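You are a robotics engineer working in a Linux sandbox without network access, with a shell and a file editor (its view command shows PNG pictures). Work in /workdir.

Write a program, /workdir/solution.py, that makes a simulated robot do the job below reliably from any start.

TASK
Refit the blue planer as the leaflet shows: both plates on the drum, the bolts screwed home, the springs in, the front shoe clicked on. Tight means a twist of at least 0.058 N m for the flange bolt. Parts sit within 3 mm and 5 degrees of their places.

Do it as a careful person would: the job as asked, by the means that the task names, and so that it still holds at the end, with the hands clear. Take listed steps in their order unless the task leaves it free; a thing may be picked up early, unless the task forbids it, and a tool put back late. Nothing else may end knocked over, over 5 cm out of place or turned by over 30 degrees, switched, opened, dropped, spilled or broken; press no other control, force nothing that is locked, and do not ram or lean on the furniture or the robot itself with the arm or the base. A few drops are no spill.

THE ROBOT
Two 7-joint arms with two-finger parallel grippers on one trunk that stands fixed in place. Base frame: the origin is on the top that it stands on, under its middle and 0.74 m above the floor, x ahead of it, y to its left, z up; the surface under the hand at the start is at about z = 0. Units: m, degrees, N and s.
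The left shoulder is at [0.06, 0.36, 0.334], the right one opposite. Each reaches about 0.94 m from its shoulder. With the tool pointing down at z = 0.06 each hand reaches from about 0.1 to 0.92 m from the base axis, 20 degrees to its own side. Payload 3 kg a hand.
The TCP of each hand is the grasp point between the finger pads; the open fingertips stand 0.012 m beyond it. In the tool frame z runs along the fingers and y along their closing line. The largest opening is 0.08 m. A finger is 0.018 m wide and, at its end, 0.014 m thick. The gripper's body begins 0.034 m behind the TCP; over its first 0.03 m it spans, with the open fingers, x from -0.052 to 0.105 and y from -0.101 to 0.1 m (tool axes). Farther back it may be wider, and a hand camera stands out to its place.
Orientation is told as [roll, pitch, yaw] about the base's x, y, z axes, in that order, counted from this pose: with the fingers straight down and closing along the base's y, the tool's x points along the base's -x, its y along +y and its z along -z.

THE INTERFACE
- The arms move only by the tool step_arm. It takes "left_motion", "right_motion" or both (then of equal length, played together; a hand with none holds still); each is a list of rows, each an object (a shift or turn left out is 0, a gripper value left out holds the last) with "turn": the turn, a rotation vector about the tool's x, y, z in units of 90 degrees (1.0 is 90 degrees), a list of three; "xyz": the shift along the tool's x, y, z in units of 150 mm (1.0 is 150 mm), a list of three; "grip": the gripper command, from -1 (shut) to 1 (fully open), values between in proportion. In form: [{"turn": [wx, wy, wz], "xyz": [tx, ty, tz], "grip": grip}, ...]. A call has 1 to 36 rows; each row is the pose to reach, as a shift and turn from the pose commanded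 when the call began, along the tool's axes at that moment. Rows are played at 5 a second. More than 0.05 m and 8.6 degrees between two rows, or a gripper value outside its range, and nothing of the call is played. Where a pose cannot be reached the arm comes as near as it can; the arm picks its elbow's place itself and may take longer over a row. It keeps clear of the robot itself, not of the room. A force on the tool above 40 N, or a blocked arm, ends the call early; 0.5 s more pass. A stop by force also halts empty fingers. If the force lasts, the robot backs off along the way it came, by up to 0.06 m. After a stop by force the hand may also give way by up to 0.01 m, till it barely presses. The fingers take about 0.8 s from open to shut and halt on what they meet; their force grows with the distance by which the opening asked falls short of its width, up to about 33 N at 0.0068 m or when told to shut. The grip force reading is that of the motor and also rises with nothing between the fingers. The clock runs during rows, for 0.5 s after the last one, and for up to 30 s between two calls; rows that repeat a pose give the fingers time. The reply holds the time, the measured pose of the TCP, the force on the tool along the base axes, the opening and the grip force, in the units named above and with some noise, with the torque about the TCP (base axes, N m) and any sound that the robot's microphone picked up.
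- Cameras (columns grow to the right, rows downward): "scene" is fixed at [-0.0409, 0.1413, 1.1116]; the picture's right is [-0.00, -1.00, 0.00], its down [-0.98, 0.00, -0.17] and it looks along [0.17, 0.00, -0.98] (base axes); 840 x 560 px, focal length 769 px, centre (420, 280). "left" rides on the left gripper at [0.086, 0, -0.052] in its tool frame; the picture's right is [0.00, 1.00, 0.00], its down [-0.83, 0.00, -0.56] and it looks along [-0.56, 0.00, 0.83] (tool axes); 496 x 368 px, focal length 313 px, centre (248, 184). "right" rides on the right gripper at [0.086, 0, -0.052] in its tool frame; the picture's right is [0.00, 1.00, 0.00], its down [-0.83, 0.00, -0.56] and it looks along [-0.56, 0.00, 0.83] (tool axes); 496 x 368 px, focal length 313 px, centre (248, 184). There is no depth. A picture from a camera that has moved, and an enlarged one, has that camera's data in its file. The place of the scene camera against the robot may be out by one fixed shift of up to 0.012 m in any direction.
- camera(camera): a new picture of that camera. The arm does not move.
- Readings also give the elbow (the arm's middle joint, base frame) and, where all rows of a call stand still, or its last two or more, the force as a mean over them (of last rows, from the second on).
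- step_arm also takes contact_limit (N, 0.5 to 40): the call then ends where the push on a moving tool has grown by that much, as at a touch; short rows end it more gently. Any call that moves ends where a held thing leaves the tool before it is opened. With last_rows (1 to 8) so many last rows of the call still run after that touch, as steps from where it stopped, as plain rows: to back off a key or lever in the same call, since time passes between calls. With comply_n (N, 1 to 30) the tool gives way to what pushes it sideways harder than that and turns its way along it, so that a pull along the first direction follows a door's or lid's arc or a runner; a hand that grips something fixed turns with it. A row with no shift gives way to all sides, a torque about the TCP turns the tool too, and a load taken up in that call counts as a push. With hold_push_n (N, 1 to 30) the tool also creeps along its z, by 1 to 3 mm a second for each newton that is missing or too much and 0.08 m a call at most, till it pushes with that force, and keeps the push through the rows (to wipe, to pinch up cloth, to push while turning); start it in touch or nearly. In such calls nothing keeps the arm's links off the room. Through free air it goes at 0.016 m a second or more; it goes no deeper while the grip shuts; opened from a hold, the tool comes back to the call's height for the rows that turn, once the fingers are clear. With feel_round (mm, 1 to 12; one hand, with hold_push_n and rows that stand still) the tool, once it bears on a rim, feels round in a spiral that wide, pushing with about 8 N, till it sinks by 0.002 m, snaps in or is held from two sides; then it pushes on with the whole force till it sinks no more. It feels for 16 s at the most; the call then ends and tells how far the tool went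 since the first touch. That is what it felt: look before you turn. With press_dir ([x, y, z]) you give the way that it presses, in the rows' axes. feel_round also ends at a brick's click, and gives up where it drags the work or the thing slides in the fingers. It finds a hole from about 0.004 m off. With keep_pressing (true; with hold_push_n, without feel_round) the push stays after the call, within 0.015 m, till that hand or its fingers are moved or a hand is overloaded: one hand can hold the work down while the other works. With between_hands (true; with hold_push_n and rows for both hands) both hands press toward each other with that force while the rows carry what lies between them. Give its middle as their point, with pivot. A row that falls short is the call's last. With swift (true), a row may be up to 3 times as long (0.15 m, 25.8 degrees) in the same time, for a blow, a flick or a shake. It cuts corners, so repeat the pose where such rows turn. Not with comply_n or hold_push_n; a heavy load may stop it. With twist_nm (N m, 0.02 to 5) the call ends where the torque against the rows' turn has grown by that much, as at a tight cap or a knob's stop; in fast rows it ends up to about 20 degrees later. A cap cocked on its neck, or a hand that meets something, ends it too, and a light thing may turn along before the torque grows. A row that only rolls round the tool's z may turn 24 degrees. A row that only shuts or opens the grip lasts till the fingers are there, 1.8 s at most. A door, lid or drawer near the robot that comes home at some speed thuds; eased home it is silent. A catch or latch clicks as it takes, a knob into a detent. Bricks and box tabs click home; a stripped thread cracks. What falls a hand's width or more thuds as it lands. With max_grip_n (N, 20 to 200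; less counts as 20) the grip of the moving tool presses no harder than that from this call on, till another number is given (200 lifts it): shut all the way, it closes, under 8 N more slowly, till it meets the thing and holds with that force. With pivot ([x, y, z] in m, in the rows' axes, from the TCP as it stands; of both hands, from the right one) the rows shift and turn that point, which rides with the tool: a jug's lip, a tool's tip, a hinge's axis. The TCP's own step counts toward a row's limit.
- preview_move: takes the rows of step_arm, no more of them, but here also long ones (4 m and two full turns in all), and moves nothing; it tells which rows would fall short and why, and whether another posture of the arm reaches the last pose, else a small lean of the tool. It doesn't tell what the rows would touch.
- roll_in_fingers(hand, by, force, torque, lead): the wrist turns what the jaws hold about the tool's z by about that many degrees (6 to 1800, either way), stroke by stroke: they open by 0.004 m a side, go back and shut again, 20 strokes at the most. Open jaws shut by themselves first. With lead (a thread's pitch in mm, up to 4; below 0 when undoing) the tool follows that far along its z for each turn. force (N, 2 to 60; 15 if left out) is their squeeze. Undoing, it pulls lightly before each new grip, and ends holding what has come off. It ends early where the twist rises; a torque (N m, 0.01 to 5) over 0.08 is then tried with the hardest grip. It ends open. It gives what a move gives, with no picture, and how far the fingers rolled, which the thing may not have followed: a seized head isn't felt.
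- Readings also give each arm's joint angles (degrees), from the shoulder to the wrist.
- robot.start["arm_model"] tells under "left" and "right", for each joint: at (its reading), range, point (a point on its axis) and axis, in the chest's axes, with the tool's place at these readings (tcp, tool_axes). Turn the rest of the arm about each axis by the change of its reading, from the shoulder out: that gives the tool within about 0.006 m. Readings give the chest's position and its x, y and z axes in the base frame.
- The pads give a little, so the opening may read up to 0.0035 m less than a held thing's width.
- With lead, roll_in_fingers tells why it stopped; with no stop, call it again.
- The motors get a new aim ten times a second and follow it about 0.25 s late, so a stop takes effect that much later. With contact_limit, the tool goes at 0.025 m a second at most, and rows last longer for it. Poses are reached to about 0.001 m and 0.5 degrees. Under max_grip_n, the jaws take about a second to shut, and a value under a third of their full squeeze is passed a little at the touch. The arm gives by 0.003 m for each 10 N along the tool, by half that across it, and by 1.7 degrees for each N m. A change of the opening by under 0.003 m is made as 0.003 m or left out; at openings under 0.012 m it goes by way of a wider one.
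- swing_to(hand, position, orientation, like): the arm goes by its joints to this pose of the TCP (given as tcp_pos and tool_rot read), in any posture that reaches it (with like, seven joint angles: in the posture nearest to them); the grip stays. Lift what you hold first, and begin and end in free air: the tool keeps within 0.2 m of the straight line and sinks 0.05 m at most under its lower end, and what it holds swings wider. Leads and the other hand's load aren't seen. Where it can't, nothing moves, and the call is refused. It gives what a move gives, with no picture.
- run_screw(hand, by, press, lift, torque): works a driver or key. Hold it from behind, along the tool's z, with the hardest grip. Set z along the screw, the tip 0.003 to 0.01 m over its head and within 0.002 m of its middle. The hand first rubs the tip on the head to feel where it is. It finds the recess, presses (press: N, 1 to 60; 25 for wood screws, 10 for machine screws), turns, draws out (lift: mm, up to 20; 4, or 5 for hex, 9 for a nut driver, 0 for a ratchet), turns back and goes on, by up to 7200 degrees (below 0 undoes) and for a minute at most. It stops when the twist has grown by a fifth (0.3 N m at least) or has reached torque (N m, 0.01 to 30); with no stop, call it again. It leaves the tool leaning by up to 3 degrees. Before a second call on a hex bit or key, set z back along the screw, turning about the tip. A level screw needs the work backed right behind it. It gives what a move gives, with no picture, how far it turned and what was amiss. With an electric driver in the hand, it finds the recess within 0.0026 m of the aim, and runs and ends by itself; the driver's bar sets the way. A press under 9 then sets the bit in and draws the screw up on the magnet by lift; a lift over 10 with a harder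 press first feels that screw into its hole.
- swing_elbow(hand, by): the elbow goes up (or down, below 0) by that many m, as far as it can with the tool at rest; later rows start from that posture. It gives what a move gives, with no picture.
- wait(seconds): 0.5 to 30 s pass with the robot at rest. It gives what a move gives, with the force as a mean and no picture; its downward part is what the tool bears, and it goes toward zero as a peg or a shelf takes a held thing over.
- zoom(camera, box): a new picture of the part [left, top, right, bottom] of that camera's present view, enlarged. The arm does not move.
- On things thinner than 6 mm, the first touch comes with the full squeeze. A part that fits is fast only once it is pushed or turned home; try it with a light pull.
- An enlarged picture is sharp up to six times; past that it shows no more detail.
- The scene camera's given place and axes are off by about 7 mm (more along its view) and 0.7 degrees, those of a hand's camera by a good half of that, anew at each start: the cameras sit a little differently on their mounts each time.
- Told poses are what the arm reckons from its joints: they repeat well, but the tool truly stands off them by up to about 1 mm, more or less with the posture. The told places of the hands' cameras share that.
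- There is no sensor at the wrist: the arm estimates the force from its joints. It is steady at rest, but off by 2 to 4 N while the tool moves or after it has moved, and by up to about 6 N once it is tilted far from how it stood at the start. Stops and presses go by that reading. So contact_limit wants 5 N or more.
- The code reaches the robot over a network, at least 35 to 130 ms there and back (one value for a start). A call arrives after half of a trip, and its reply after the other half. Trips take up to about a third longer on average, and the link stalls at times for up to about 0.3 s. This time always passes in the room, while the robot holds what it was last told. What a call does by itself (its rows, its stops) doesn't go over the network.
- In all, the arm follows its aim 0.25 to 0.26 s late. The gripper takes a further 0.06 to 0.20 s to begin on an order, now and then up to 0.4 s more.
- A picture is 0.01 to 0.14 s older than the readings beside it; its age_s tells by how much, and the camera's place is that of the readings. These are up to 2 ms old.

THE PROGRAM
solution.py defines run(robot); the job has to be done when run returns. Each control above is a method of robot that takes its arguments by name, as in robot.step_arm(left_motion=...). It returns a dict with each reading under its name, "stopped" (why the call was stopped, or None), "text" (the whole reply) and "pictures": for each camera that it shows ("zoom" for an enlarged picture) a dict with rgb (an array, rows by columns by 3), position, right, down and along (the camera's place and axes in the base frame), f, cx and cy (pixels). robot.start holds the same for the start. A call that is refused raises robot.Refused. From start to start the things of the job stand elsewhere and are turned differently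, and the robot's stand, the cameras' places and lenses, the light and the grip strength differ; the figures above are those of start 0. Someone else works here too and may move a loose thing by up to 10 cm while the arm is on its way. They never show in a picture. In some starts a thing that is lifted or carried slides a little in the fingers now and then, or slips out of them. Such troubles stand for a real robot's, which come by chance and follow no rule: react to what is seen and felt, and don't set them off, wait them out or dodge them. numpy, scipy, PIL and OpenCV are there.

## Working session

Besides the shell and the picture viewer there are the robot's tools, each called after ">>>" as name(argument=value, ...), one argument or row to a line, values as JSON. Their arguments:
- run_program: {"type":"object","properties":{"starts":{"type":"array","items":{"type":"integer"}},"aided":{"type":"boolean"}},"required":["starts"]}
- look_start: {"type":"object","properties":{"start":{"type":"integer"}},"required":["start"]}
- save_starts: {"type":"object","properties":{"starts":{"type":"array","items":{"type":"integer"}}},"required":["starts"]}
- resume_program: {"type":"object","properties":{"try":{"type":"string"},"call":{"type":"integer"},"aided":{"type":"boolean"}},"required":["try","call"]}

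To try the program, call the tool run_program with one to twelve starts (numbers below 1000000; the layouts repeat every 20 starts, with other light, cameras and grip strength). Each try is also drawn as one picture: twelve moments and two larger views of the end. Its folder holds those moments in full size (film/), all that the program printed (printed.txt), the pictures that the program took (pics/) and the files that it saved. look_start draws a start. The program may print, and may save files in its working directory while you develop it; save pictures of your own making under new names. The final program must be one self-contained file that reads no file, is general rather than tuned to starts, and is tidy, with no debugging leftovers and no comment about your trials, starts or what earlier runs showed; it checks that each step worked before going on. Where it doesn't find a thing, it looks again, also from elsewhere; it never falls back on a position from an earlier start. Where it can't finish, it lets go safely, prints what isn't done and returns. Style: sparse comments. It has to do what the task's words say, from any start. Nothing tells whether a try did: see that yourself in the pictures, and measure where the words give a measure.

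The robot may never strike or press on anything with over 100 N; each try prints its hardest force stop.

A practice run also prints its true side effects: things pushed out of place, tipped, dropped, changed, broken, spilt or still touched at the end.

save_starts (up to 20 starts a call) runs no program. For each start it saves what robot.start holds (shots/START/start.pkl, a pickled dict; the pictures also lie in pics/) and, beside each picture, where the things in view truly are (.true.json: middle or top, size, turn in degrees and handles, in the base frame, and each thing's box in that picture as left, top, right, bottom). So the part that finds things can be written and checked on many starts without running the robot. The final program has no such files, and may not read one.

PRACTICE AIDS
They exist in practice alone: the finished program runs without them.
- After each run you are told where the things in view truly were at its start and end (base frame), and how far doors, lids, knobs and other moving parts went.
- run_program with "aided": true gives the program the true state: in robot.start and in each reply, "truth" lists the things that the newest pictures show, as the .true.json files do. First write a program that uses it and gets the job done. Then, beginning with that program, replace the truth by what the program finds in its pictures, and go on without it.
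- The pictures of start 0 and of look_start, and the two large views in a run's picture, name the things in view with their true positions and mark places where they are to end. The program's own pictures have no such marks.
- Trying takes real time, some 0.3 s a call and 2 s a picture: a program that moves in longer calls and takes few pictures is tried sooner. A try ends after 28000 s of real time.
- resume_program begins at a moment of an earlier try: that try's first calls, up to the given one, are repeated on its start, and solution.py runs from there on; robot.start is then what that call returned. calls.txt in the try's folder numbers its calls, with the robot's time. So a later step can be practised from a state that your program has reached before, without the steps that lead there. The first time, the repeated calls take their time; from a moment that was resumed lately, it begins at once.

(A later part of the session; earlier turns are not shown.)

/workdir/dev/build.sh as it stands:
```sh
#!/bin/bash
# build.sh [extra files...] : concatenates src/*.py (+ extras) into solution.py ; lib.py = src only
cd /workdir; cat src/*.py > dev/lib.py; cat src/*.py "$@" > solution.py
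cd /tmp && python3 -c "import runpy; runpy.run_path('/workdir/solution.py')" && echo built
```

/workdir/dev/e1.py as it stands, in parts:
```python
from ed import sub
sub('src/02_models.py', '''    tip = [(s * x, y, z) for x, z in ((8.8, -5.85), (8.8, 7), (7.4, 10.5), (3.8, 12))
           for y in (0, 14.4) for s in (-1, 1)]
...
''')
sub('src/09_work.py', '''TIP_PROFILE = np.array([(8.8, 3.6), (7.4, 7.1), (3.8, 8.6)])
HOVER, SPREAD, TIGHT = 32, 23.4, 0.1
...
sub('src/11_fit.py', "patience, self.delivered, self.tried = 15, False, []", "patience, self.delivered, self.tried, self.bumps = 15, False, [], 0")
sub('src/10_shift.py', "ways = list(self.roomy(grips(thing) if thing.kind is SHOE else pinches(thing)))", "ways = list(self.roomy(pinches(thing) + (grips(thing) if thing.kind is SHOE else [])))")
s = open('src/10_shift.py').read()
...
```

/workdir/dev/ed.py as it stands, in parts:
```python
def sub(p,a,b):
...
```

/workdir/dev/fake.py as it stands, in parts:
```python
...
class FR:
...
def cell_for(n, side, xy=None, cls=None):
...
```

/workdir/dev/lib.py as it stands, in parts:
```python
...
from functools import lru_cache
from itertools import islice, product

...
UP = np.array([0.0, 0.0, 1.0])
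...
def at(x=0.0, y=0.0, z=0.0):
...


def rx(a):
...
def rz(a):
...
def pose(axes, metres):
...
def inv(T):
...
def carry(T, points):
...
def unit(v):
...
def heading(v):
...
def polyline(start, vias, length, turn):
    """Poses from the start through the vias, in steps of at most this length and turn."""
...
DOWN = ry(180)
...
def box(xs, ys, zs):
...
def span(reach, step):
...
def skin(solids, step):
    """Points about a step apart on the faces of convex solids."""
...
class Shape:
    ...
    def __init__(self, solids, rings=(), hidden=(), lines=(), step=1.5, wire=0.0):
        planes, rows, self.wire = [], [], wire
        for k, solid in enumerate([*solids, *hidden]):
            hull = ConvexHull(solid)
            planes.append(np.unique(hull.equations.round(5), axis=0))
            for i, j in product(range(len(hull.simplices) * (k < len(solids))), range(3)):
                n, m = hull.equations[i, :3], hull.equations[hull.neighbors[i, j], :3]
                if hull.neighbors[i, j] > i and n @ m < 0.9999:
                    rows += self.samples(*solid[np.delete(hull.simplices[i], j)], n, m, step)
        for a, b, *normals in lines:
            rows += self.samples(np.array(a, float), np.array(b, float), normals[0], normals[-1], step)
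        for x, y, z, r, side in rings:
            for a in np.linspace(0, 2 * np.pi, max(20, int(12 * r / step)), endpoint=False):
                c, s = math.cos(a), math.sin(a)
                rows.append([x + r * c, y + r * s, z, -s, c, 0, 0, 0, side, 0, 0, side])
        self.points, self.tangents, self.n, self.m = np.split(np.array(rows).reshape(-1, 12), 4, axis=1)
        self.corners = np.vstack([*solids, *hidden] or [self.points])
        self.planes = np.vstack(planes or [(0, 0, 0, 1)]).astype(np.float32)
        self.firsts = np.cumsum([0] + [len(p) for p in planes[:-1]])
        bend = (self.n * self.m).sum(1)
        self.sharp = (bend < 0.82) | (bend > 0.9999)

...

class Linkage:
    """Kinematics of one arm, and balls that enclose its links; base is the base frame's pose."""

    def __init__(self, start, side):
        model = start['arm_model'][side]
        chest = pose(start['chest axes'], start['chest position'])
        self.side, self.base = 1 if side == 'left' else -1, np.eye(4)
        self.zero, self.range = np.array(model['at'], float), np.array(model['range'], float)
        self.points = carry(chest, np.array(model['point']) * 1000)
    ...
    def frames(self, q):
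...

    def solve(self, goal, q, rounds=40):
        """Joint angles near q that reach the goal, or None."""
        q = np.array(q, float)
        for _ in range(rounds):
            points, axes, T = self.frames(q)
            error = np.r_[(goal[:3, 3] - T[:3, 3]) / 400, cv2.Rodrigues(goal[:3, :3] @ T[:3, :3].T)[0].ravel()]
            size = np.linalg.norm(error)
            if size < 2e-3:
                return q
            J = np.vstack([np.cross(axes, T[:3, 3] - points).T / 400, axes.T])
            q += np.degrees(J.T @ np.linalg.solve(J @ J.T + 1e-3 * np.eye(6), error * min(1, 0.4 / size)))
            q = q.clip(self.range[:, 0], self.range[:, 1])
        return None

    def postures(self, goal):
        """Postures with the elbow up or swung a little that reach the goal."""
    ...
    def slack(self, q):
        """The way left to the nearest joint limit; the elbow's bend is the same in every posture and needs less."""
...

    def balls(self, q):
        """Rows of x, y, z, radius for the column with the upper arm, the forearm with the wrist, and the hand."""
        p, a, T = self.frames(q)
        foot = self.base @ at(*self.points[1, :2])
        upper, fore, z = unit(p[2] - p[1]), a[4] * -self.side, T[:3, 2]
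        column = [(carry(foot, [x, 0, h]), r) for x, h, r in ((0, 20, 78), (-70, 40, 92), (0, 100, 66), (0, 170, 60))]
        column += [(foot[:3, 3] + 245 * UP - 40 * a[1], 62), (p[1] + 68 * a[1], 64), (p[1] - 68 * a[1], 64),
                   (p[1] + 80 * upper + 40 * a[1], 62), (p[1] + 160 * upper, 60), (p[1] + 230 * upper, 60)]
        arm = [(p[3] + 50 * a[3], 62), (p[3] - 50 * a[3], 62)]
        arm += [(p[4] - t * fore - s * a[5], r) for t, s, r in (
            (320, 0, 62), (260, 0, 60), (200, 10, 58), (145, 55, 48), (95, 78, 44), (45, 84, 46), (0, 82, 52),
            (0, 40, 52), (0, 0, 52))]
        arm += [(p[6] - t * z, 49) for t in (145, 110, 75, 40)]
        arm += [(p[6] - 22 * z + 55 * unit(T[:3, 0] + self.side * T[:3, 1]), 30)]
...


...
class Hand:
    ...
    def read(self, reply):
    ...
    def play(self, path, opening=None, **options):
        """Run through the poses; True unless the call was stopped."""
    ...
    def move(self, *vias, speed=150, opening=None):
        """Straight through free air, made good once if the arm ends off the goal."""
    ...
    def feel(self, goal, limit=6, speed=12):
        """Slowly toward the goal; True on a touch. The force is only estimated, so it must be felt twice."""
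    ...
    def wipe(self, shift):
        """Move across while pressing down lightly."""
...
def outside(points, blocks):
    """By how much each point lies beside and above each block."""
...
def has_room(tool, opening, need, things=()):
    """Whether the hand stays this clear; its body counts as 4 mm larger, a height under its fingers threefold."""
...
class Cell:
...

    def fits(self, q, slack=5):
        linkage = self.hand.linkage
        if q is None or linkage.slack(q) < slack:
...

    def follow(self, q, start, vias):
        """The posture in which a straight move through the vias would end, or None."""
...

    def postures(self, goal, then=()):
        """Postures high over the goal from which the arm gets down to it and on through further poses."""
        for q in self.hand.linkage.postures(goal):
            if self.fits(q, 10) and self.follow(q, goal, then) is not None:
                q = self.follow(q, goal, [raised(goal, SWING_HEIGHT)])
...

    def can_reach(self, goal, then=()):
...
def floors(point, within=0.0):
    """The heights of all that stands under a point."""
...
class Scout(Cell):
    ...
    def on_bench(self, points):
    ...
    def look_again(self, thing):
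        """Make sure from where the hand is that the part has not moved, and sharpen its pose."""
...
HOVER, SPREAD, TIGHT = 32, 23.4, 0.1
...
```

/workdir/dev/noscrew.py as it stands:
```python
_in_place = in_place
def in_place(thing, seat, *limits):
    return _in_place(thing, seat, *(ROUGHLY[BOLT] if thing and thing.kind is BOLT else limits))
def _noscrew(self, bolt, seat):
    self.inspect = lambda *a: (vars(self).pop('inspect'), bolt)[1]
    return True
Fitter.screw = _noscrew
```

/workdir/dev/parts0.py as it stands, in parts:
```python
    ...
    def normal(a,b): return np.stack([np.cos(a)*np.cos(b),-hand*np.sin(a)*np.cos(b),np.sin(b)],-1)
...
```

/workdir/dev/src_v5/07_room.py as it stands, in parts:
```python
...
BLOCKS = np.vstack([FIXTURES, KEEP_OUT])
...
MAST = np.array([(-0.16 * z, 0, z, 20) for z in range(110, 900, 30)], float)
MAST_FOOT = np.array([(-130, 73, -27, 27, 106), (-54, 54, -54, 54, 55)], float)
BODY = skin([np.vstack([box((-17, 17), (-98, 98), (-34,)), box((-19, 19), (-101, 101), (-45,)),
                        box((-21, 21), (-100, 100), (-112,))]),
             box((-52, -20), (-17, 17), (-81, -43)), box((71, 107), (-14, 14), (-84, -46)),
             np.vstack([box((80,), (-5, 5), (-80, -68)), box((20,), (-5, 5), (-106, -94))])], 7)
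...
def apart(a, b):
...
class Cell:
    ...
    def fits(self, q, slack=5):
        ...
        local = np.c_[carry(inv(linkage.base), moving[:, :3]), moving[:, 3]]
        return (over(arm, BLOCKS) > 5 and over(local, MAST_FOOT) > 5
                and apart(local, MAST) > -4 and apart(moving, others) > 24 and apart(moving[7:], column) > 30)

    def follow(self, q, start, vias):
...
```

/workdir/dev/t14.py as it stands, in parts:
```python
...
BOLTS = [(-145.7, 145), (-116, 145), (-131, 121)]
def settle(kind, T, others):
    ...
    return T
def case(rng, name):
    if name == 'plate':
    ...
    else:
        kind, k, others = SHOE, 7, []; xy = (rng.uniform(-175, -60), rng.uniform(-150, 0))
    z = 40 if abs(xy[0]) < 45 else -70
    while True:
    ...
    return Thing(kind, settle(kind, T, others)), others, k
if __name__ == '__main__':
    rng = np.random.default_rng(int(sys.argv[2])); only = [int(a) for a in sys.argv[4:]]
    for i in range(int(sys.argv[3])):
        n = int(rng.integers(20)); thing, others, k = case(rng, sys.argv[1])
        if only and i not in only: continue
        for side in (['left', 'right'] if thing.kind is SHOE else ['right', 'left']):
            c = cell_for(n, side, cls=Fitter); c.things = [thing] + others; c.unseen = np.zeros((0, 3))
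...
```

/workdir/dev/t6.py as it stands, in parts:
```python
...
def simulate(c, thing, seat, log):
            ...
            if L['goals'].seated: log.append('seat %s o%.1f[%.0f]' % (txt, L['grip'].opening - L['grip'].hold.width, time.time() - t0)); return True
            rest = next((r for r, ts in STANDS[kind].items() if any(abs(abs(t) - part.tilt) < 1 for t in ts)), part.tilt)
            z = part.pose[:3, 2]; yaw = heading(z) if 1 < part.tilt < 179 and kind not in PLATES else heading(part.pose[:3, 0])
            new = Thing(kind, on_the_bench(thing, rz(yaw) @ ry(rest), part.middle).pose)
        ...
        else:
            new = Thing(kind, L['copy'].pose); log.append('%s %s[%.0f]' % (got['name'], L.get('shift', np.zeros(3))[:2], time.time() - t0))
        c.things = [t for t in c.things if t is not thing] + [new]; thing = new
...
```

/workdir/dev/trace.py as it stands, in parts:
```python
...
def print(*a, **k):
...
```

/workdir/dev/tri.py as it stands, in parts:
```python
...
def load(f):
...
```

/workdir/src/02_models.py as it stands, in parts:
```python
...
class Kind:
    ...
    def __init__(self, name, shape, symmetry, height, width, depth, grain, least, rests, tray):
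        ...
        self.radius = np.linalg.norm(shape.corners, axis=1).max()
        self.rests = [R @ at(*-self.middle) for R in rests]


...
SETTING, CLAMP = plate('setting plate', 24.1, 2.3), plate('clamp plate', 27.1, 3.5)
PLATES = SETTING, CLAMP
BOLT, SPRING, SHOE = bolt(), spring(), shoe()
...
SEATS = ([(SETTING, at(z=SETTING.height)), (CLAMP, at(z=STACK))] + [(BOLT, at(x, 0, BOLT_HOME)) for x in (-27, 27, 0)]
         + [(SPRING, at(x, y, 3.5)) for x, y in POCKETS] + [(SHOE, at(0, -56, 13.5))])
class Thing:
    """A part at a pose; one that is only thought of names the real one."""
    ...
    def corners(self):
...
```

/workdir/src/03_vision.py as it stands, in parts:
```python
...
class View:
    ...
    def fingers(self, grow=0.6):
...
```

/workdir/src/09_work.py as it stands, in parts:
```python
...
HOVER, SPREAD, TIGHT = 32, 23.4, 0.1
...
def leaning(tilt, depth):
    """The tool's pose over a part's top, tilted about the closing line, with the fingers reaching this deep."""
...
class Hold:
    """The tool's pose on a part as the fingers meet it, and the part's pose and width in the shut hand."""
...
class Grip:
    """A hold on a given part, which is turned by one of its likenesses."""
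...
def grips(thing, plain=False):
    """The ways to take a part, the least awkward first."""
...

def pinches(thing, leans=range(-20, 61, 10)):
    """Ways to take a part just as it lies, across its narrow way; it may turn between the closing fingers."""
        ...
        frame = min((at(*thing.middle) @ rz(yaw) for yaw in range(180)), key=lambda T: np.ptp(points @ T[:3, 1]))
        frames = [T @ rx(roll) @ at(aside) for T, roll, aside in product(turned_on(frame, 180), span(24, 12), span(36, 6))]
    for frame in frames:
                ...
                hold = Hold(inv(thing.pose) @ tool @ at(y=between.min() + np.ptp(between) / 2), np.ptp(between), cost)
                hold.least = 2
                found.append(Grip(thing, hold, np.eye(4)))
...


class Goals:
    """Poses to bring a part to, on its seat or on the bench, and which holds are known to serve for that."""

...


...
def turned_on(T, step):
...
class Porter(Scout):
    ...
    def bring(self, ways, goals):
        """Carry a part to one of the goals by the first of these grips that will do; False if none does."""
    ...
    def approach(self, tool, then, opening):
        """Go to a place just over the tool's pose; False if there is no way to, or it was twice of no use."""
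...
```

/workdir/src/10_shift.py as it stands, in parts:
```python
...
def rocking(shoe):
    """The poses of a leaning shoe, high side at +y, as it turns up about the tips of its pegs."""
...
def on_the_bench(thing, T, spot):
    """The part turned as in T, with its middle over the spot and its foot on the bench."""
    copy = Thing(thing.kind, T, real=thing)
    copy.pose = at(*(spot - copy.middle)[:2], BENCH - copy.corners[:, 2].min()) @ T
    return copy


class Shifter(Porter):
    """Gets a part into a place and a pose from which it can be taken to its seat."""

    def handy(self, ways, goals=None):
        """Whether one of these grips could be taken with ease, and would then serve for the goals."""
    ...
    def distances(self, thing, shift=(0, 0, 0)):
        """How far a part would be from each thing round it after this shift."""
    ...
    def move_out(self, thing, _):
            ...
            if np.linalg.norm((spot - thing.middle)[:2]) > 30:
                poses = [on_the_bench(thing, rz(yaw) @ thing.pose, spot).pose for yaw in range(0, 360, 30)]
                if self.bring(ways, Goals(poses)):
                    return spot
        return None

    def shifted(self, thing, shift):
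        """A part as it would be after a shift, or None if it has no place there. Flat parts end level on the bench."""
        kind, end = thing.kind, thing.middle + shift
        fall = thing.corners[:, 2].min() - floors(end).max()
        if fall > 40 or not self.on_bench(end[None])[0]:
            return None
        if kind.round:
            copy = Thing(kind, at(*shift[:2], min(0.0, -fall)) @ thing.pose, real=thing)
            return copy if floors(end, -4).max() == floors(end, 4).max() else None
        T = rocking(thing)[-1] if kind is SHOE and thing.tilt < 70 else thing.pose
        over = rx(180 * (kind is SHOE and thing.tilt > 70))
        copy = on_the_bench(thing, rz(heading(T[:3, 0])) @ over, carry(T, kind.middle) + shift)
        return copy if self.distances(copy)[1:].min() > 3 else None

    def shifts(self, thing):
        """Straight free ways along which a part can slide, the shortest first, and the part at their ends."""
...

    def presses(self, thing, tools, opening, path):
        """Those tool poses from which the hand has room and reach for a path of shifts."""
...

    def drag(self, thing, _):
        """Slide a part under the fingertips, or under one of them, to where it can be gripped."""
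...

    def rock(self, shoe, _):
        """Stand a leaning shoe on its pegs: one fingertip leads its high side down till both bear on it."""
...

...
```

```bash
cd /workdir; cat > dev/e2.py <<'EOF'
from ed import sub
sub('src/07_room.py', '''        return (over(arm, BLOCKS) > 5 and over(local, MAST_FOOT) > 5
                and apart(local, MAST) > -4 and apart(moving, others) > 24 and apart(moving[7:], column) > 30)
''', '''        if over(local, MAST_FOOT) < 5:
            body = carry(inv(linkage.base) @ linkage.frames(q)[2], BODY[::3])
            if over(np.vstack([local[:len(arm)], local[-1], np.c_[body, np.full(len(body), 3)]]), MAST_FOOT) < 5:
                return False
        return (over(arm, BLOCKS) > 5 and apart(local, MAST) > -4
                and apart(moving, others) > 24 and apart(moving[7:], column) > 30)
''')
sub('src/09_work.py', "def pinches(thing, leans=range(-20, 61, 10)):", "def pinches(thing, leans=range(-40, 61, 10), rolls=range(-24, 25, 12)):")
sub('src/09_work.py', "product(turned_on(frame, 180), span(24, 12), span(36, 6))", "product(turned_on(frame, 180), rolls, span(36, 6))")
s = open('src/10_shift.py').read()
a, b = s.index('    def shifted('), s.index('    def shifts(')
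s = s[:a] + '''    def shifted(self, thing, shift):
        """A part as it would be after a shift, or None if it has no place there."""
        kind, end = thing.kind, thing.middle + shift
        fall = thing.corners[:, 2].min() - floors(end).max()
        if fall > 40 or not self.on_bench(end[None])[0] or kind.round and floors(end, -4).max() < floors(end, 4).max():
            return None
        if kind.round or kind in PLATES and floors(end, -5).max() == floors(thing.middle, -5).max():
            return Thing(kind, at(*shift[:2], -max(0.0, fall) * kind.round) @ thing.pose, real=thing)
        T = rocking(thing)[-1] if kind is SHOE and thing.tilt < 70 else thing.pose
        over = rx(180 * (kind is SHOE and thing.tilt > 70))
        copy = on_the_bench(thing, rz(heading(T[:3, 0])) @ over, carry(T, kind.middle) + shift)
        return copy if self.distances(copy)[1:].min() > 3 else None

''' + s[b:]
a, b = s.index('    def drag('), s.index('    def rock(')
s = s[:a] + '''    def touches(self, thing):
        """Openings, each with the tool's poses in which both fingertips or one of them can bear on a part."""
        kind, tips = thing.kind, [(0, (0, 6, -6, 10, -10)), (76, (45, -45))]
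        if kind is SHOE and thing.tilt < 70:
            tops = [carry(rocking(thing)[1], (0, 29, 0)) if thing.tilt > 20 else thing.pose[:3, 3]]
            tips = [(SPREAD * (thing.tilt <= 20), (0,))]
        else:
            points = carry(thing.pose, kind.shape.points)
            tops = [np.r_[p[:2], points[np.hypot(*(points - p).T[:2]) < kind.width / 2 + 7, 2].max()]
                    for p in carry(thing.pose, kind.middle + box((0,) if kind.round else (0, -28, 28), (0,), (0,)))]
        for top, (opening, asides) in product(tops, tips):
            tools = [at(*top) @ rz(yaw) @ at(y=aside) @ leaning(tilt, 0)
                     for yaw, aside, tilt in product(range(0, 360, 15), asides, range(-30, 41, 10))]
            tools = [poses[0] for poses in islice(self.presses(thing, tools, opening, [np.zeros(3)]), 40)]
            if tools:
                yield opening, tools

    def slides(self, thing):
        """Shifts that bring a part to where it can be gripped, then those that at least get it off its tray."""
        kind, lower = thing.kind, []
        for shift, copy in islice(self.shifts(thing), 200):
            if self.handy(grips(copy, True) if kind is SHOE else pinches(copy, (-30, 0, 30), (0,))):
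                yield shift
            elif copy.corners[:, 2].min() < thing.corners[:, 2].min() - 4:
                lower.append(shift)
        yield from lower

    def drag(self, thing, _):
        """Slide a part under the fingertips."""
        hand, touches = self.hand, list(self.touches(thing))
        for shift in self.slides(thing) if touches else ():
            back = 4 * unit(shift)
            for opening, tools in touches:
                for poses in islice(self.presses(thing, tools, opening, [-back, shift / 2, shift]), 3):
                    if self.approach(poses[0], poses[1:], opening):
                        self.look_again(thing)
                        hand.move(at(z=5) @ poses[0], speed=40)
                        hand.feel(at(z=-3) @ poses[0], 6, 10)
                        way = shift + 0.75 * back
                        if thing.kind.round:
                            hand.play(polyline(hand.aim, [at(*T, -1.5) @ hand.aim for T in ((0, 0), way[:2])], 2, 3))
                        else:
                            hand.wipe(way)
                        return thing.middle + shift
        return None

''' + s[b:]
open('src/10_shift.py', 'w').write(s)
sub('dev/t6.py', '''            new = Thing(kind, L['copy'].pose); log''', '''            new = Thing(kind, (L['copy'] if 'copy' in L else c.shifted(thing, L['shift'])).pose); log''')
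sub('dev/t6.py', '''part.tilt)
            z =''', '''part.tilt * (kind not in PLATES))
            if kind is SHOE and rest == part.tilt and 65 < rest < 115: rest = 180
            z =''')
sub('dev/t14.py', '''    else:
        kind, k, others = SHOE''', '''    elif name == 'rail':
        kind = PLATES[rng.integers(2)]; k = PLATES.index(kind)
        others = [Thing(BOLT, at(*xy, -121)) for xy in BOLTS] + [Thing(CLAMP, at(-133, 188, -128.5))] * (k == 0)
        T = at(rng.normal(-133, 7), (240, 188)[k] + rng.choice((-1, 1)) * rng.uniform(7, 35), -100) @ rz(rng.normal(0, 8)) @ rx(rng.normal(0, 15))
        return Thing(kind, settle(kind, T, others)), others + [Thing(q, s) for q, s in SEATS[:k]], k
    else:
        kind, k, others = SHOE''')
EOF
PYTHONPATH=dev python3 dev/e2.py && dev/build.sh dev/rec.py dev/trace.py dev/noscrew.py; cd dev; export OMP_NUM_THREADS=1; (timeout 560 python3 t14.py rail 0 30 > /tmp/p0.txt 2>&1 &) ; (timeout 250 python3 t14.py plate 0 23 0 16 22; timeout 300 python3 t14.py plate 1 30 1 24 29) > /tmp/p1.txt 2>&1; wait; sleep 100; cat /tmp/p1.txt /tmp/p0.txt | cut -c1-190
```

```text
built
Still running in the background as job /tmp/bash_jobs.1000/a34ff59d2af0 (pid 6633).
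```

```bash
cat /tmp/p1.txt /tmp/p0.txt | cut -c1-170
```

```text
0 n17 clamp [-171.   64. -150.] yaw -19 roll 0 pitch 0 r: NOWAY[157]
1 n5 setti [-171.  212. -146.] yaw 5 roll -1 pitch 7 r: NOWAY[90]
0 n17 clamp [-134.  179. -134.] yaw -4 roll 67 pitch -1 r: out w3 -20>-20 t67@20,-249[10] | seat +20>+26 o5.5[0]
1 n0 clamp [-126.  210. -144.] yaw -5 roll 0 pitch 0 r: drag [-84.  12.][50] | NOWAY[270]
```

```bash
cd /workdir; cat > dev/e3.py <<'EOF'
from ed import sub
sub('src/10_shift.py', '''        if kind.round or kind in PLATES and floors(end, -5).max() == floors(thing.middle, -5).max():
            return Thing(kind, at(*shift[:2], -max(0.0, fall) * kind.round) @ thing.pose, real=thing)
''', '''        if kind.round:
            return Thing(kind, at(*shift[:2], -max(0.0, fall)) @ thing.pose, real=thing)
''')
sub('src/10_shift.py', '''        return copy if self.distances(copy)[1:].min() > 3 else None

    def shifts''', '''        if self.distances(copy)[1:].min() > 3:
            return copy
        return Thing(kind, at(*shift) @ thing.pose, real=thing) if kind in PLATES else None

    def shifts''')
EOF
PYTHONPATH=dev python3 dev/e3.py && dev/build.sh dev/rec.py dev/trace.py dev/noscrew.py; cat > dev/t15.py <<'EOF'
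from t14 import *
from collections import Counter
C = pickle.load(open('/tmp/cases0.pkl', 'rb'))
c = cell_for(17, 'right', cls=Fitter); l = c.hand.linkage
print('p6 in tool', carry(inv(l.tool), l.points[6]), carry(inv(l.tool), l.points[5]), l.range.T)
for i in (0, 16):
    n, k, T = C[i]; thing = Thing(PLATES[k], T)
    for side in ('right', 'left'):
        c = cell_for(n, side, cls=Fitter); c.things = [thing]
        top = thing.middle + 3 * UP
        for yaw, tilt in product(range(0, 360, 45), (-30, 0, 20)):
            T = at(*top) @ rz(yaw) @ leaning(tilt, 0)
            if has_room(T, 0, 1):
                qs = list(c.hand.linkage.postures(T)); t0 = time.time(); ok = c.can_reach(at(z=HOVER) @ T, [T])
                ws = [why(c, q) for q in qs]
                lim = dict(slack=10, free=5, others=24, post=-4, foot=5, own=30)
                print(n, side[0], yaw, tilt, ok, '%.0fms' % (1000 * (time.time() - t0)), [' '.join('%s%d' % (a, w[a]) for a in lim if w[a] < lim[a]) for w in ws[:3]])
EOF
cd dev; python3 t15.py
```

```text
built
p6 in tool [  -0.07    0.   -100.  ] [  68.44  -55.35 -206.97] [[-164.  -99. -164.    6. -164.  -33. -209.]
 [ 164.   99.  164.  174.  164.  179.  119.]]
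17 r 0 -30 False 54ms ['slack0 post-39 foot-36', 'slack0 post-39 foot-36', 'slack1 post-39 foot-36']
17 r 0 0 False 22ms ['foot-21', 'foot-21', 'foot-21']
17 r 0 20 False 41ms ['foot-21', 'foot-21', 'foot-21']
17 r 45 -30 False 60ms ['slack3 foot-36', 'slack2 foot-36', 'slack3 foot-36']
17 r 45 0 False 24ms ['foot-13', 'foot-13', 'foot-13']
17 r 135 0 False 23ms ['foot-36', 'foot-36', 'foot-36']
17 r 135 20 False 27ms ['foot-36', 'foot-36', 'foot-36']
17 r 180 20 False 26ms ['foot-28', 'foot-28', 'foot-28']
17 r 225 0 False 27ms ['foot-18', 'foot-18', 'foot-18']
17 r 225 20 False 40ms ['foot-31', 'foot-31', 'foot-31']
17 r 315 -30 False 40ms ['slack9 foot-36', 'foot-36', 'slack0 foot-36']
17 r 315 0 False 52ms ['slack0 foot-36', 'slack0 foot-36', 'slack9 foot-36']
17 l 0 -30 False 70ms ['slack0 post-39 foot-36', 'slack0 post-39 foot-36', 'slack0 post-39 foot-36']
17 l 0 0 False 26ms ['foot-21', 'foot-21', 'foot-21']
17 l 0 20 False 41ms ['foot-21', 'foot-21', 'foot-21']
17 l 45 -30 False 33ms ['post-17 foot-36', 'post-17 foot-36', 'slack3 post-17 foot-36']
17 l 45 0 False 37ms ['slack0 foot-13', 'slack0 foot-13', 'slack5 foot-13']
17 l 135 0 False 26ms ['foot-36', 'foot-36', 'foot-36']
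17 l 135 20 False 42ms ['slack7 foot-36', 'slack7 foot-36', 'slack7 foot-36']
17 l 180 20 False 44ms ['foot-28', 'foot-28', 'foot-28']
17 l 225 0 False 31ms ['foot-18', 'foot-18', 'foot-18']
17 l 225 20 False 31ms ['foot-31', 'foot-31', 'foot-31']
17 l 315 -30 False 56ms []
17 l 315 0 False 25ms ['foot-36', 'foot-36', 'foot-36']
1 r 0 -30 False 80ms ['slack0', 'slack0', '']
1 l 0 -30 False 67ms ['slack0', '']
```

```bash
cd /workdir; cp dev/lib.py /tmp/lib_old.py; cat > dev/e4.py <<'EOF'
from ed import sub
s = open('src/04_kinematics.py').read()
a, b = s.index('class Linkage'), s.index('    def solve(')
s = s[:a] + '''# Balls are rows of x, y, z and radius. These enclose the hand, in the tool's frame.
WRIST = np.array([(0, 0, -z, 49) for z in (245, 210, 175, 140)], float)
HAND = np.array([(0, y, -68, 36) for y in range(-72, 73, 36)]
                + [(90, 0, -56, 21), (90, 0, -74, 21), (-32, 0, -62, 28), (0, 0, 0, 25)], float)


def placed(T, balls):
    return np.column_stack([carry(T, balls[:, :3]), balls[:, 3]])


class Linkage:
    """Kinematics of one arm, and balls that enclose its links; base is the base frame's pose."""

    def __init__(self, start, side):
        model = start['arm_model'][side]
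        chest = pose(start['chest axes'], start['chest position'])
        self.side, self.base = 1 if side == 'left' else -1, np.eye(4)
        self.zero, self.range = np.array(model['at'], float), np.array(model['range'], float)
        p = self.points = carry(chest, np.array(model['point']) * 1000)
        a = self.axes = unit(np.array(model['axis']) @ chest[:3, :3].T)
        self.tool = chest @ pose(model['tool_axes'], model['tcp'])
        self.screws = np.zeros((7, 4, 4))
        self.screws[:, :3, :3], self.screws[:, :3, 3] = np.cross(np.eye(3), a[:, None]), np.cross(p, a)
        foot, upper, fore = p[1] * [1, 1, 0], unit(p[2] - p[1]), a[4] * -self.side
        rows = [(0, foot + [x, 0, z], r) for x, z, r in ((0, 20, 78), (-70, 40, 92), (0, 100, 66), (0, 170, 60))]
        rows += [(1, foot + 245 * UP - 40 * a[1], 62), (1, p[1] + 68 * a[1], 64), (1, p[1] - 68 * a[1], 64)]
        rows += [(2, p[1] + t * upper + s * a[1], r) for t, s, r in ((80, 40, 62), (160, 0, 60), (230, 0, 60))]
        rows += [(3, p[3] + s * a[3], 62) for s in (50, -50)]
        rows += [(5, p[4] - t * fore - s * a[5], r) for t, s, r in (
            (320, 0, 62), (260, 0, 60), (200, 10, 58), (145, 55, 48), (95, 78, 44), (45, 84, 46), (0, 82, 52),
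            (0, 40, 52), (0, 0, 52))]
        rows += [(7, carry(self.tool, [39, 39 * self.side, -122]), 30)]
        self.owners, self.centres, self.radii = map(np.array, zip(*rows))

    def links(self, q):
        """How the base and each link are displaced from where they were at the start."""
        turns = np.radians(q - self.zero)[:, None, None]
        steps = np.eye(4) + np.sin(turns) * self.screws + (1 - np.cos(turns)) * self.screws @ self.screws
        return np.array(list(accumulate([self.base, *steps], np.matmul)))

    def frames(self, q):
        links = self.links(q)
        points, axes = ((links[:7, :3, :3] @ v[..., None])[..., 0] for v in (self.points, self.axes))
        return points + links[:7, :3, 3], axes, links[7] @ self.tool

''' + s[b:s.index('    def balls(')] + '''    def balls(self, q):
        """Balls for the column with the upper arm, the elbow and the forearm, and the tool's pose."""
        links = self.links(q)
        centres = (links[self.owners, :3, :3] @ self.centres[..., None])[..., 0] + links[self.owners, :3, 3]
        return *np.split(np.column_stack([centres, self.radii]), (10, 17)), links[7] @ self.tool

    @lru_cache(4)
    def at_rest(self, *q):
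        """All the balls, in the base frame."""
        *balls, tool = self.balls(np.array(q))
        return placed(inv(self.base), np.vstack([*balls, placed(tool, WRIST), placed(tool, HAND)]))
'''
open('src/04_kinematics.py', 'w').write(s)
sub('src/01_math.py', 'from itertools import islice', 'from itertools import accumulate, islice')
s = open('src/07_room.py').read()
a, b = s.index('    def fits('), s.index('    def follow(')
s = s[:a] + '''    def clear(self, tool, column, elbow=WRIST[:0], forearm=WRIST[:0]):
        """Whether the hand and these links stay clear of the robot, and the arm of the fixtures."""
        linkage, other = self.hand.linkage, next(h for h in self.hands.values() if h is not self.hand)
        arm = np.vstack([elbow, forearm, placed(tool, WRIST)])
        moving = np.vstack([arm, placed(tool, HAND)])
        local = placed(inv(linkage.base), moving)
        if (over(arm, BLOCKS) < 5 or apart(local, MAST) < -4 or apart(moving[len(elbow):], column) < 30
                or apart(local, other.linkage.at_rest(*other.q)) < 24):
            return False
        return over(local, MAST_FOOT) > 5 or over(np.vstack([local[:len(arm)], local[-1]]), MAST_FOOT) > 5 and (
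            outside(carry(inv(linkage.base) @ tool, BODY), MAST_FOOT).max(0).min() > 6)

    def fits(self, q, slack=5):
        if q is None or self.hand.linkage.slack(q) < slack:
            return False
        *balls, tool = self.hand.linkage.balls(q)
        return self.clear(tool, *balls)

''' + s[b:]
open('src/07_room.py', 'w').write(s)
sub('src/07_room.py', '''        for q in self.hand.linkage.postures(goal):
''', '''        column = self.hand.linkage.balls(self.hand.q)[0][:4]
        for q in self.hand.linkage.postures(goal) if all(self.clear(T, column) for T in (goal, *then[-1:])) else ():
''')
EOF
PYTHONPATH=dev python3 dev/e4.py && dev/build.sh dev/rec.py dev/trace.py dev/noscrew.py; cat > dev/t16.py <<'EOF'
from fake import *
import runpy
O = runpy.run_path('/tmp/lib_old.py'); st = FR(3).start; rng = np.random.default_rng(0)
for side in ('left', 'right'):
    a, b = Linkage(st, side), O['Linkage'](st, side); a.base = b.base = at(10, 20, 30) @ rz(5)
    q = rng.uniform(-80, 80, 7)
    print([abs(x - y).max().round(6) for x, y in zip(a.frames(q), b.frames(q))])
    A, B = placed(a.base, a.at_rest(*q)), np.vstack(b.balls(q))
    print(len(A), len(B), np.linalg.norm(A[:, None] - B, axis=2).min(1).max())
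c = cell_for(17, 'right', cls=Fitter); t0 = time.time()
print(sum(c.can_reach(T, [at(z=-30) @ T]) for T in [at(x, y, -100) @ rz(a) @ DOWN for x in (-200, -140) for y in range(-200, 300, 50) for a in (0, 90, 180, 270)]), (time.time() - t0) / 80)
EOF
cd dev; python3 t16.py;  export OMP_NUM_THREADS=1; (timeout 400 python3 t14.py rail 0 30 > /tmp/p0.txt 2>&1 &) ; timeout 400 python3 t14.py rail 1 30 > /tmp/p1.txt 2>&1; sleep 5; cat /tmp/p0.txt /tmp/p1.txt | cut -c1-170
```

```text
built
[np.float64(0.0), np.float64(0.0), np.float64(0.0)]
35 35 0.16523194825009377
[np.float64(0.0), np.float64(0.0), np.float64(0.0)]
35 35 0.11918171292149062
11 0.009224808216094971
0 n17 clamp [-134.  179. -134.] yaw -4 roll 67 pitch -1 r: out w3 -20>-20 t67@20,-249[4] | seat +20>+26 o5.5[0]
1 n0 clamp [-126.  210. -144.] yaw -5 roll 0 pitch 0 r: drag [-84.  12.][16] | NOWAY[54]
1 n0 clamp [-126.  210. -144.] yaw -5 roll 0 pitch 0 l: drag [-84.  12.][30] | drag [-108.  -36.][57] | drag [-12.   0.][74] | seat +30>+34 o5.5[0]
2 n13 setti [-149.  267. -145.] yaw -6 roll -0 pitch 0 r: out w24 -12>-12 t0@-260,-40[7] | seat +40>+43 o5.5[0]
3 n0 setti [-130.  259. -145.] yaw -1 roll 0 pitch 0 r: drag [12.  0.][13] | out w24 -12>-12 t0@19,-250[4] | drag [ 0. 24.][41] | seat +20>+26 o5.5[0]
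4 n0 clamp [-131.  170. -128.] yaw -6 roll -9 pitch -0 r: out w12 +31>+31 t8@19,-250[5] | drag [ 0. 48.][54] | seat +20>+26 o5.5[0]
5 n12 setti [-131.  266. -145.] yaw -2 roll -0 pitch 0 r: drag [-12.   0.][10] | out w24 -0>-0 t0@-120,449[4] | seat -20>-26 o5.5[0]
6 n11 clamp [-133.  169. -141.] yaw 0 roll 15 pitch 0 r: drag [-12.   0.][9] | out w27 -0>-0 t15@-190,379[5] | seat -20>-26 o5.5[0]
0 n9 clamp [-127.  155. -125.] yaw 5 roll -47 pitch -5 r: out w14 -16>-16 t47@-120,380[5] | seat -0>-17 o5.5[0]
1 n2 setti [-129.  262. -145.] yaw 2 roll 0 pitch 0 r: drag [12.  0.][15] | out w24 -0>-0 t0@159,-180[6] | seat +30>+34 o5.5[0]
2 n16 clamp [-138.  172. -137.] yaw 3 roll 34 pitch 1 r: out w16 +20>+20 t34@-120,380[5] | seat -0>-17 o5.5[0]
3 n15 setti [-139.  225. -138.] yaw -0 roll 32 pitch 3 r: out w4 -31>-31 t32@-259,-180[7] | drag [ 0. 24.][88] | seat +40>+43 o5.5[1]
4 n9 setti [-126.  267. -145.] yaw -1 roll -0 pitch 0 r: out w24 -0>-0 t0@-120,380[5] | seat -0>-17 o5.5[0]
5 n19 clamp [-132.  177. -134.] yaw -8 roll 36 pitch -6 r: out w26 -12>-12 t36@-120,380[5] | seat -0>-17 o5.5[0]
6 n7 clamp [-128.  167. -128.] yaw -12 roll -15 pitch -2 r: out w27 -20>-20 t14@-50,379[5] | seat -0>-17 o5.5[0]
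7 n0 setti [-142.  263. -145.] yaw -1 roll -0 pitch 0 r: drag [24.  0.][18] | out w24 -12>-12 t0@20,-249[4] | drag [ 0. 24.][43] | seat +20>+26 o5.5[0]
8 n11 clamp [-132.  201. -136.] yaw 3 roll -41 pitch -1 r: out w13 -16>-16 t40@-190,379[5] | seat -10>-20 o5.5[0]
9 n15 clamp [-139.  218. -144.] yaw -3 roll 0 pitch 0 r: drag [-12.   0.][9] | out w27 +10>+10 t0@-260,30[10] | seat -10>-20 o5.5[0]
10 n4 clamp [-127.  208. -144.] yaw -2 roll 0 pitch 0 r: drag [-84.  12.][15] | drag [  0. -48.][23] | drag [  0. -12.][32] | seat +20>+26 o5.5[0]
11 n17 clamp [-140.  218. -144.] yaw 1 roll -0 pitch 0 r: drag [-72.   0.][20] | NOWAY[60]
```

```bash
cd /workdir/dev; export OMP_NUM_THREADS=1; sed -i 's/^def case(rng, name):/def case0(rng, name):/' t14.py; python3 - <<'EOF'
s=open('t14.py').read()
s=s.replace("if __name__ == '__main__':", '''def case(name, seed, i):
    f = '/tmp/case_%s_%d_%d.pkl' % (name, seed, i); K = [SETTING, CLAMP, BOLT, SPRING, SHOE]
    try: n, k, rows = pickle.load(open(f, 'rb'))
    except FileNotFoundError:
        rng = np.random.default_rng([seed, i]); n = int(rng.integers(20)); thing, others, k = case0(rng, name)
        rows = [(K.index(t.kind), t.pose) for t in [thing] + others]; pickle.dump((n, k, rows), open(f, 'wb'))
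    things = [Thing(K[j], T) for j, T in rows]
    return n, things[0], things[1:], k
if __name__ == '__main__':''').replace("n = int(rng.integers(20)); thing, others, k = case(rng, sys.argv[1])\n        if only and i not in only: continue", "if only and i not in only: continue\n        n, thing, others, k = case(sys.argv[1], int(sys.argv[2]), i)")
open('t14.py','w').write(s)
EOF
python3 t14.py rail 0 6 >/dev/null; python3 -m cProfile -s cumtime t14.py rail 0 6 | grep -vE "importlib|__init__.py" | head -45 | cut -c1-150
```

```text
0 n17 clamp [-134.  179. -134.] yaw -4 roll 67 pitch -1 r: out w3 -20>-20 t67@20,-249[5] | seat +20>+26 o5.5[0]
1 n10 clamp [-143.  161. -135.] yaw 0 roll -56 pitch 1 r: out w18 -0>-0 t55@-120,379[5] | seat +40>+43 o5.5[0]
2 n19 setti [-135.  227. -136.] yaw -9 roll 36 pitch -6 r: out w13 -10>-10 t36@-120,379[6] | seat -0>-17 o5.5[0]
3 n10 clamp [-129.  204. -138.] yaw -2 roll -34 pitch 0 r: out w10 -20>-20 t34@-120,379[7] | seat +40>+43 o5.5[0]
4 n9 clamp [-139.  208. -144.] yaw -0 roll -0 pitch -0 r: out w27 -0>-0 t0@-120,380[6] | seat -0>-17 o5.5[0]
5 n13 setti [-137.  222. -145.] yaw -0 roll 0 pitch 0 r: drag [-24. -12.][12] | out w24 -0>-0 t0@-50,-179[17] | seat -0>-17 o5.5[0]
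         26453570 function calls (26272296 primitive calls) in 61.896 seconds

   Ordered by: cumulative time

   ncalls  tottime  percall  cumtime  percall filename:lineno(function)
    528/1    0.010    0.000   61.897   61.897 {built-in method builtins.exec}
        1    0.001    0.001   61.897   61.897 t14.py:1(<module>)
        6    0.003    0.001   60.232   10.039 t6.py:6(simulate)
        7    0.000    0.000   58.228    8.318 lib.py:1699(shift)
        7    0.030    0.004   47.505    6.786 lib.py:1594(move_out)
11550/2548    0.013    0.000   33.267    0.013 {built-in method builtins.next}
     2480    0.010    0.000   33.224    0.013 lib.py:981(can_reach)
     2923    0.041    0.000   33.208    0.011 lib.py:972(postures)
     7538    3.717    0.000   25.407    0.003 lib.py:658(solve)
     2735    0.149    0.000   23.427    0.009 lib.py:672(postures)
264261/108765    0.220    0.000   20.174    0.000 {built-in method builtins.sorted}
       14    0.000    0.000   20.014    1.430 lib.py:1558(clearings)
        6    0.001    0.000   20.013    3.336 lib.py:1547(open_places)
      178    0.002    0.000   20.003    0.112 lib.py:1556(<lambda>)
      178    0.033    0.000   20.001    0.112 lib.py:1550(ways)
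      178    0.003    0.000   19.843    0.111 {built-in method builtins.sum}
     2314    0.018    0.000   19.840    0.009 lib.py:1552(<genexpr>)
    66543    5.683    0.000   16.936    0.000 lib.py:922(has_room)
      308    0.519    0.002   11.633    0.038 lib.py:1370(roomy)
       21    0.000    0.000   11.342    0.540 lib.py:1475(bring)
       33    0.001    0.000   11.341    0.344 lib.py:1477(<genexpr>)
      240    0.017    0.000   10.386    0.043 lib.py:1380(settings)
      213    0.001    0.000   10.351    0.049 {built-in method builtins.any}
        1    0.000    0.000   10.220   10.220 lib.py:1663(drag)
      132    0.002    0.000   10.020    0.076 lib.py:1392(serves)
        7    0.053    0.008    9.382    1.340 lib.py:1636(touches)
      147    0.105    0.001    9.172    0.062 lib.py:1628(presses)
       12    1.266    0.105    7.630    0.636 lib.py:1310(pinches)
     1836    0.026    0.000    7.496    0.004 lib.py:964(follow)
    87949    1.902    0.000    6.631    0.000 numeric.py:1556(cross)
    11455    0.019    0.000    6.390    0.001 {built-in method builtins.all}
    93704    0.723    0.000    5.387    0.000 lib.py:653(frames)
  1090477    4.938    0.000    4.938    0.000 {method 'reduce' of 'numpy.ufunc' objects}
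   101584    3.467    0.000    4.330    0.000 lib.py:647(links)
```

```bash
cd /workdir; cat > dev/e5.py <<'EOF'
from ed import sub
sub('src/02_models.py', '''        self.corners = np.vstack([*solids, *hidden] or [self.points])
''', '''        self.solids, self.corners = solids, np.vstack([*solids, *hidden] or [self.points])
''')
sub('src/02_models.py', '''        self.rests = [R''', '''        self.skin = np.vstack([shape.points, shape.corners]) if self.round else skin(shape.solids, grain)
        self.rests = [R''')
s = open('src/09_work.py').read()
a, b = s.index('def pinches('), s.index('class Goals')
s = s[:a] + '''def pinches(thing, leans=range(-40, 61, 10), rolls=range(-24, 25, 12)):
    """Ways to take a part just as it lies, across its narrow way; it may turn between the closing fingers."""
    kind, points, found = thing.kind, carry(thing.pose, thing.kind.skin), []
    frames = [at(*thing.middle) @ rz(yaw) for yaw in range(0, 360, 6 if kind.round else 1)]
    if not kind.round:
        narrowest = turned_on(min(frames, key=lambda T: np.ptp(points @ T[:3, 1])), 180)
        frames = [T @ rx(roll) @ at(aside) for T, roll, aside in product(narrowest, rolls, span(36, 6))]
    for frame in frames:
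        x, y, z = carry(inv(frame), points).T
        low, high = z[abs(x) < 8].min(initial=99), z[abs(x) < 8].max(initial=-99)
        levels = [low + 1, low + 3] + [high - 8.5, high - 6] * int(high - low > 16)
        for level, lean in product([level for level in levels if level < high - 1], leans):
            tool = frame @ at(z=level) @ leaning(lean, 0)
            local = carry(inv(tool), points)
            between, beyond = (local[(abs(local[:, 0]) < 11) & (local[:, 2] < end), 1] for end in (13, 19))
            width = np.ptp(between) if len(between) else 99
            if width < 70 and local[:, 2].min() > -28 and (kind.round or np.ptp(beyond) < width + 3.5):
                cost = 4 * np.ptp(y) + 8 * (level - low) + np.linalg.norm(frame[:3, 3] - thing.middle)
                hold = Hold(inv(thing.pose) @ tool @ at(y=between.min() + width / 2), width, cost)
                hold.least = 2 if kind.round else kind.height / 8
                found.append(Grip(thing, hold, np.eye(4)))
    return found


''' + s[b:]
s = s.replace("hold.least = 2 if kind.round else kind.height / 8", "hold.least = 2")
open('src/09_work.py', 'w').write(s)
sub('src/10_shift.py', '''                poses = [on_the_bench(thing, rz(yaw) @ thing.pose, spot).pose for yaw in range(0, 360, 30)]
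                if self.bring(ways, Goals(poses)):
''', '''                copies = [on_the_bench(thing, rz(yaw) @ thing.pose, spot) for yaw in range(0, 360, 30)]
                poses = [copy.pose for copy in copies if thing.kind.round or self.handy(grips(level(copy), True))]
                if self.bring(ways, Goals(poses)):
''')
sub('src/10_shift.py', '''        T = rocking(thing)[-1] if kind is SHOE and thing.tilt < 70 else thing.pose
        over = rx(180 * (kind is SHOE and thing.tilt > 70))
        copy = on_the_bench(thing, rz(heading(T[:3, 0])) @ over, carry(T, kind.middle) + shift)
        if self.distances(copy)[1:].min() > 3:
            return copy
        return Thing(kind, at(*shift) @ thing.pose, real=thing) if kind in PLATES else None
''', '''        copy = Thing(kind, at(*shift) @ thing.pose, real=thing)
        return level(copy) if self.distances(level(copy))[1:].min() > 3 else copy if kind in PLATES else None
''')
sub('src/10_shift.py', '''    copy = Thing(thing.kind, T, real=thing)
''', '''    copy = Thing(thing.kind, T, real=thing.real)
''')
sub('src/10_shift.py', '''class Shifter(''', '''def level(thing):
    """A flat part as it comes to lie on the bench; a leaning shoe is taken to be rocked onto its pegs."""
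    T = rocking(thing)[-1] if thing.kind is SHOE and thing.tilt < 70 else thing.pose
    over = rx(180 * (thing.kind is SHOE and thing.tilt > 70))
    return on_the_bench(thing, rz(heading(T[:3, 0])) @ over, carry(T, thing.kind.middle))


class Shifter(''')
s = open('src/09_work.py').read()
s = s.replace("""levels = [low + 1, low + 3] + [high - 8.5, high - 6] * int(high - low > 16)
        for level, lean in product([level for level in levels if level < high - 1], leans):
            tool = frame @ at(z=level) @ leaning(lean, 0)""", """ends = [low + 1, low + 3] + [high - 8.5, high - 6] * int(high - low > 16)
        for end, lean in product([end for end in ends if end < high - 1], leans):
            tool = frame @ at(z=end) @ leaning(lean, 0)""").replace("(local[:, 2] < end), 1] for end in (13, 19))", "(local[:, 2] < deep), 1] for deep in (13, 19))").replace("8 * (level - low)", "8 * (end - low)")
open('src/09_work.py', 'w').write(s)
EOF
PYTHONPATH=dev python3 dev/e5.py && dev/build.sh dev/rec.py dev/trace.py dev/noscrew.py; cd dev; export OMP_NUM_THREADS=1; (timeout 500 python3 t14.py rail 0 24 > /tmp/p0.txt 2>&1 &) ; timeout 500 python3 t14.py shoe 1 24 > /tmp/p1.txt 2>&1; sleep 5; cat /tmp/p0.txt /tmp/p1.txt | cut -c1-170
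```

```text
0 n17 clamp [-134.  179. -134.] yaw -4 roll 67 pitch -1 r: out w3 -20>-20 t67@20,-249[4] | seat +20>+26 o5.5[0]
1 n10 clamp [-143.  161. -135.] yaw 0 roll -56 pitch 1 r: out w18 -0>-0 t55@-120,379[4] | seat +40>+43 o5.5[0]
2 n19 setti [-135.  227. -136.] yaw -9 roll 36 pitch -6 r: out w13 -10>-10 t36@-120,379[5] | seat -0>-17 o5.5[0]
3 n10 clamp [-129.  204. -138.] yaw -2 roll -34 pitch 0 r: out w10 -20>-20 t34@-120,379[5] | seat +40>+43 o5.5[0]
4 n9 clamp [-139.  208. -144.] yaw -0 roll -0 pitch -0 r: out w27 -0>-0 t0@-120,380[4] | seat -0>-17 o5.5[0]
5 n13 setti [-137.  222. -145.] yaw -0 roll 0 pitch 0 r: drag [-24. -12.][10] | out w24 -0>-0 t0@-50,-179[12] | seat -0>-17 o5.5[0]
6 n9 setti [-131.  262. -145.] yaw -4 roll 0 pitch 0 r: drag [12.  0.][7] | out w24 -0>-0 t0@-120,380[4] | seat -0>-17 o5.5[0]
7 n15 setti [-128.  261. -145.] yaw 3 roll -0 pitch 0 r: out w24 -0>-0 t0@-260,30[8] | seat -20>-26 o5.5[0]
8 n6 clamp [-136.  178. -134.] yaw -6 roll 41 pitch -5 r: out w26 -12>-12 t41@-50,380[5] | seat -0>-17 o5.5[0]
9 n5 clamp [-125.  169. -140.] yaw -0 roll -20 pitch -0 r: drag [-24.   0.][11] | out w27 +23>+23 t20@-50,-250[6] | seat +30>+34 o5.5[0]
10 n5 setti [-126.  256. -136.] yaw -16 roll -26 pitch 8 r: out w24 +16>+16 t26@-50,-250[5] | drag [ 0. 24.][33] | seat +40>+43 o5.5[0]
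11 n2 clamp [-128.  177. -129.] yaw 13 roll -3 pitch -1 r: out w27 -30>-30 t3@-50,-249[5] | seat +20>+26 o5.5[0]
12 n18 setti [-134.  253. -137.] yaw 4 roll -41 pitch -1 r: drag [-12.   0.][15] | out w20 -20>-20 t41@-50,-180[16] | seat -0>-17 o5.5[0]
13 n13 clamp [-124.  206. -137.] yaw 5 roll -31 pitch -2 r: out w10 -32>-32 t31@-190,-249[7] | seat +40>+43 o5.5[0]
14 n12 clamp [-126.  205. -135.] yaw -13 roll -24 pitch 6 r: out w28 -12>-12 t24@-50,310[5] | seat -0>-17 o5.5[0]
15 n14 clamp [-137.  200. -133.] yaw 14 roll -28 pitch -7 r: out w26 +20>+20 t28@-50,310[3] | seat -0>-17 o5.5[0]
16 n3 clamp [-127.  222. -137.] yaw -6 roll 29 pitch -3 r: out w14 -20>-20 t28@-259,-39[8] | seat +10>+20 o5.5[0]
17 n0 setti [-133.  252. -137.] yaw -0 roll -44 pitch -1 r: drag [12. 12.][32] | out w22 -12>-12 t43@19,-249[4] | drag [ 0. 24.][41] | seat +20>+26 o5.5[0]
18 n6 clamp [-128.  171. -137.] yaw -6 roll 31 pitch -3 r: out w13 -20>-20 t31@-49,380[6] | seat -0>-17 o5.5[0]
19 n7 setti [-127.  261. -145.] yaw -1 roll 0 pitch 0 r: out w24 -16>-16 t0@-50,380[5] | seat -0>-17 o5.5[0]
20 n17 clamp [-133.  165. -135.] yaw -6 roll -52 pitch 1 r: out w8 +23>+23 t51@20,-249[5] | drag [ 0. 12.][39] | drag [  0. -12.][44] | drag [ 0. 12.][40] | drag [  0. -1
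20 n17 clamp [-133.  165. -135.] yaw -6 roll -52 pitch 1 l: out w8 +23>+23 t51@19,-250[3] | seat -0>-17 o5.5[0]
21 n16 setti [-140.  216. -138.] yaw -8 roll -17 pitch 11 r: drag [-12.   0.][9] | out w24 -0>-0 t19@-119,380[5] | seat -0>-17 o5.5[0]
22 n19 setti [-126.  262. -145.] yaw 1 roll -0 pitch 0 r: out w24 -0>-0 t0@-120,380[4] | seat -0>-17 o5.5[0]
23 n10 clamp [-124.  167. -136.] yaw 1 roll -44 pitch -1 r: out w2 -32>-32 t44@-120,379[5] | seat -10>-20 o5.5[0]
1 n10 front [-112.  -62. -129.] yaw -10 roll -29 pitch 4 l: out w59 -24>-24 t28@-50,449[5] | seat +29>-0 o7.0[0]
2 n12 front [-120.  -76. -109.] yaw -11 roll 38 pitch -1 l: out w51 -0>-0 t37@-50,-249[4] | seat -2>-40 o7.0[0]
3 n8 front [-158.  -68. -129.] yaw 26 roll -38 pitch -2 l: out w56 +32>+32 t38@-49,450[4] | out w58 +10>+10 t38@-50,-179[5] | out w58 +10>+10 t38@-50,450[3] | out w58 +10
3 n8 front [-158.  -68. -129.] yaw 26 roll -38 pitch -2 r: out w56 +32>+32 t38@-260,-179[5] | out w58 +40>+40 t38@-260,29[4] | out w58 +30>+30 t38@-260,-180[6] | out w58 Traceback (most recent call last):
  File "/workdir/dev/e5.py", line 2, in <module>
    sub('src/02_models.py', '''        self.corners = np.vstack([*solids, *hidden] or [self.points])
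    ~~~^^^^^^^^^^^^^^^^^^^^^^^^^^^^^^^^^^^^^^^^^^^^^^^^^^^^^^^^^^^^^^^^^^^^^^^^^^^^^^^^^^^^^^^^^^^^^
    ''', '''        self.solids, self.corners = solids, np.vstack([*solids, *hidden] or [self.points])
    ^^^^^^^^^^^^^^^^^^^^^^^^^^^^^^^^^^^^^^^^^^^^^^^^^^^^^^^^^^^^^^^^^^^^^^^^^^^^^^^^^^^^^^^^^^^^^^^^^^
    ''')
    ^^^^
  File "/workdir/dev/ed.py", line 2, in sub
    p='/workdir/'+p; s=open(p).read(); assert s.count(a)==1,(p,a,s.count(a)); open(p,'w').write(s.replace(a,b))
                                              ^^^^^^^^^^^^^
AssertionError: ('/workdir/src/02_models.py', '        self.corners = np.vstack([*solids, *hidden] or [self.points])\n', 0)
```

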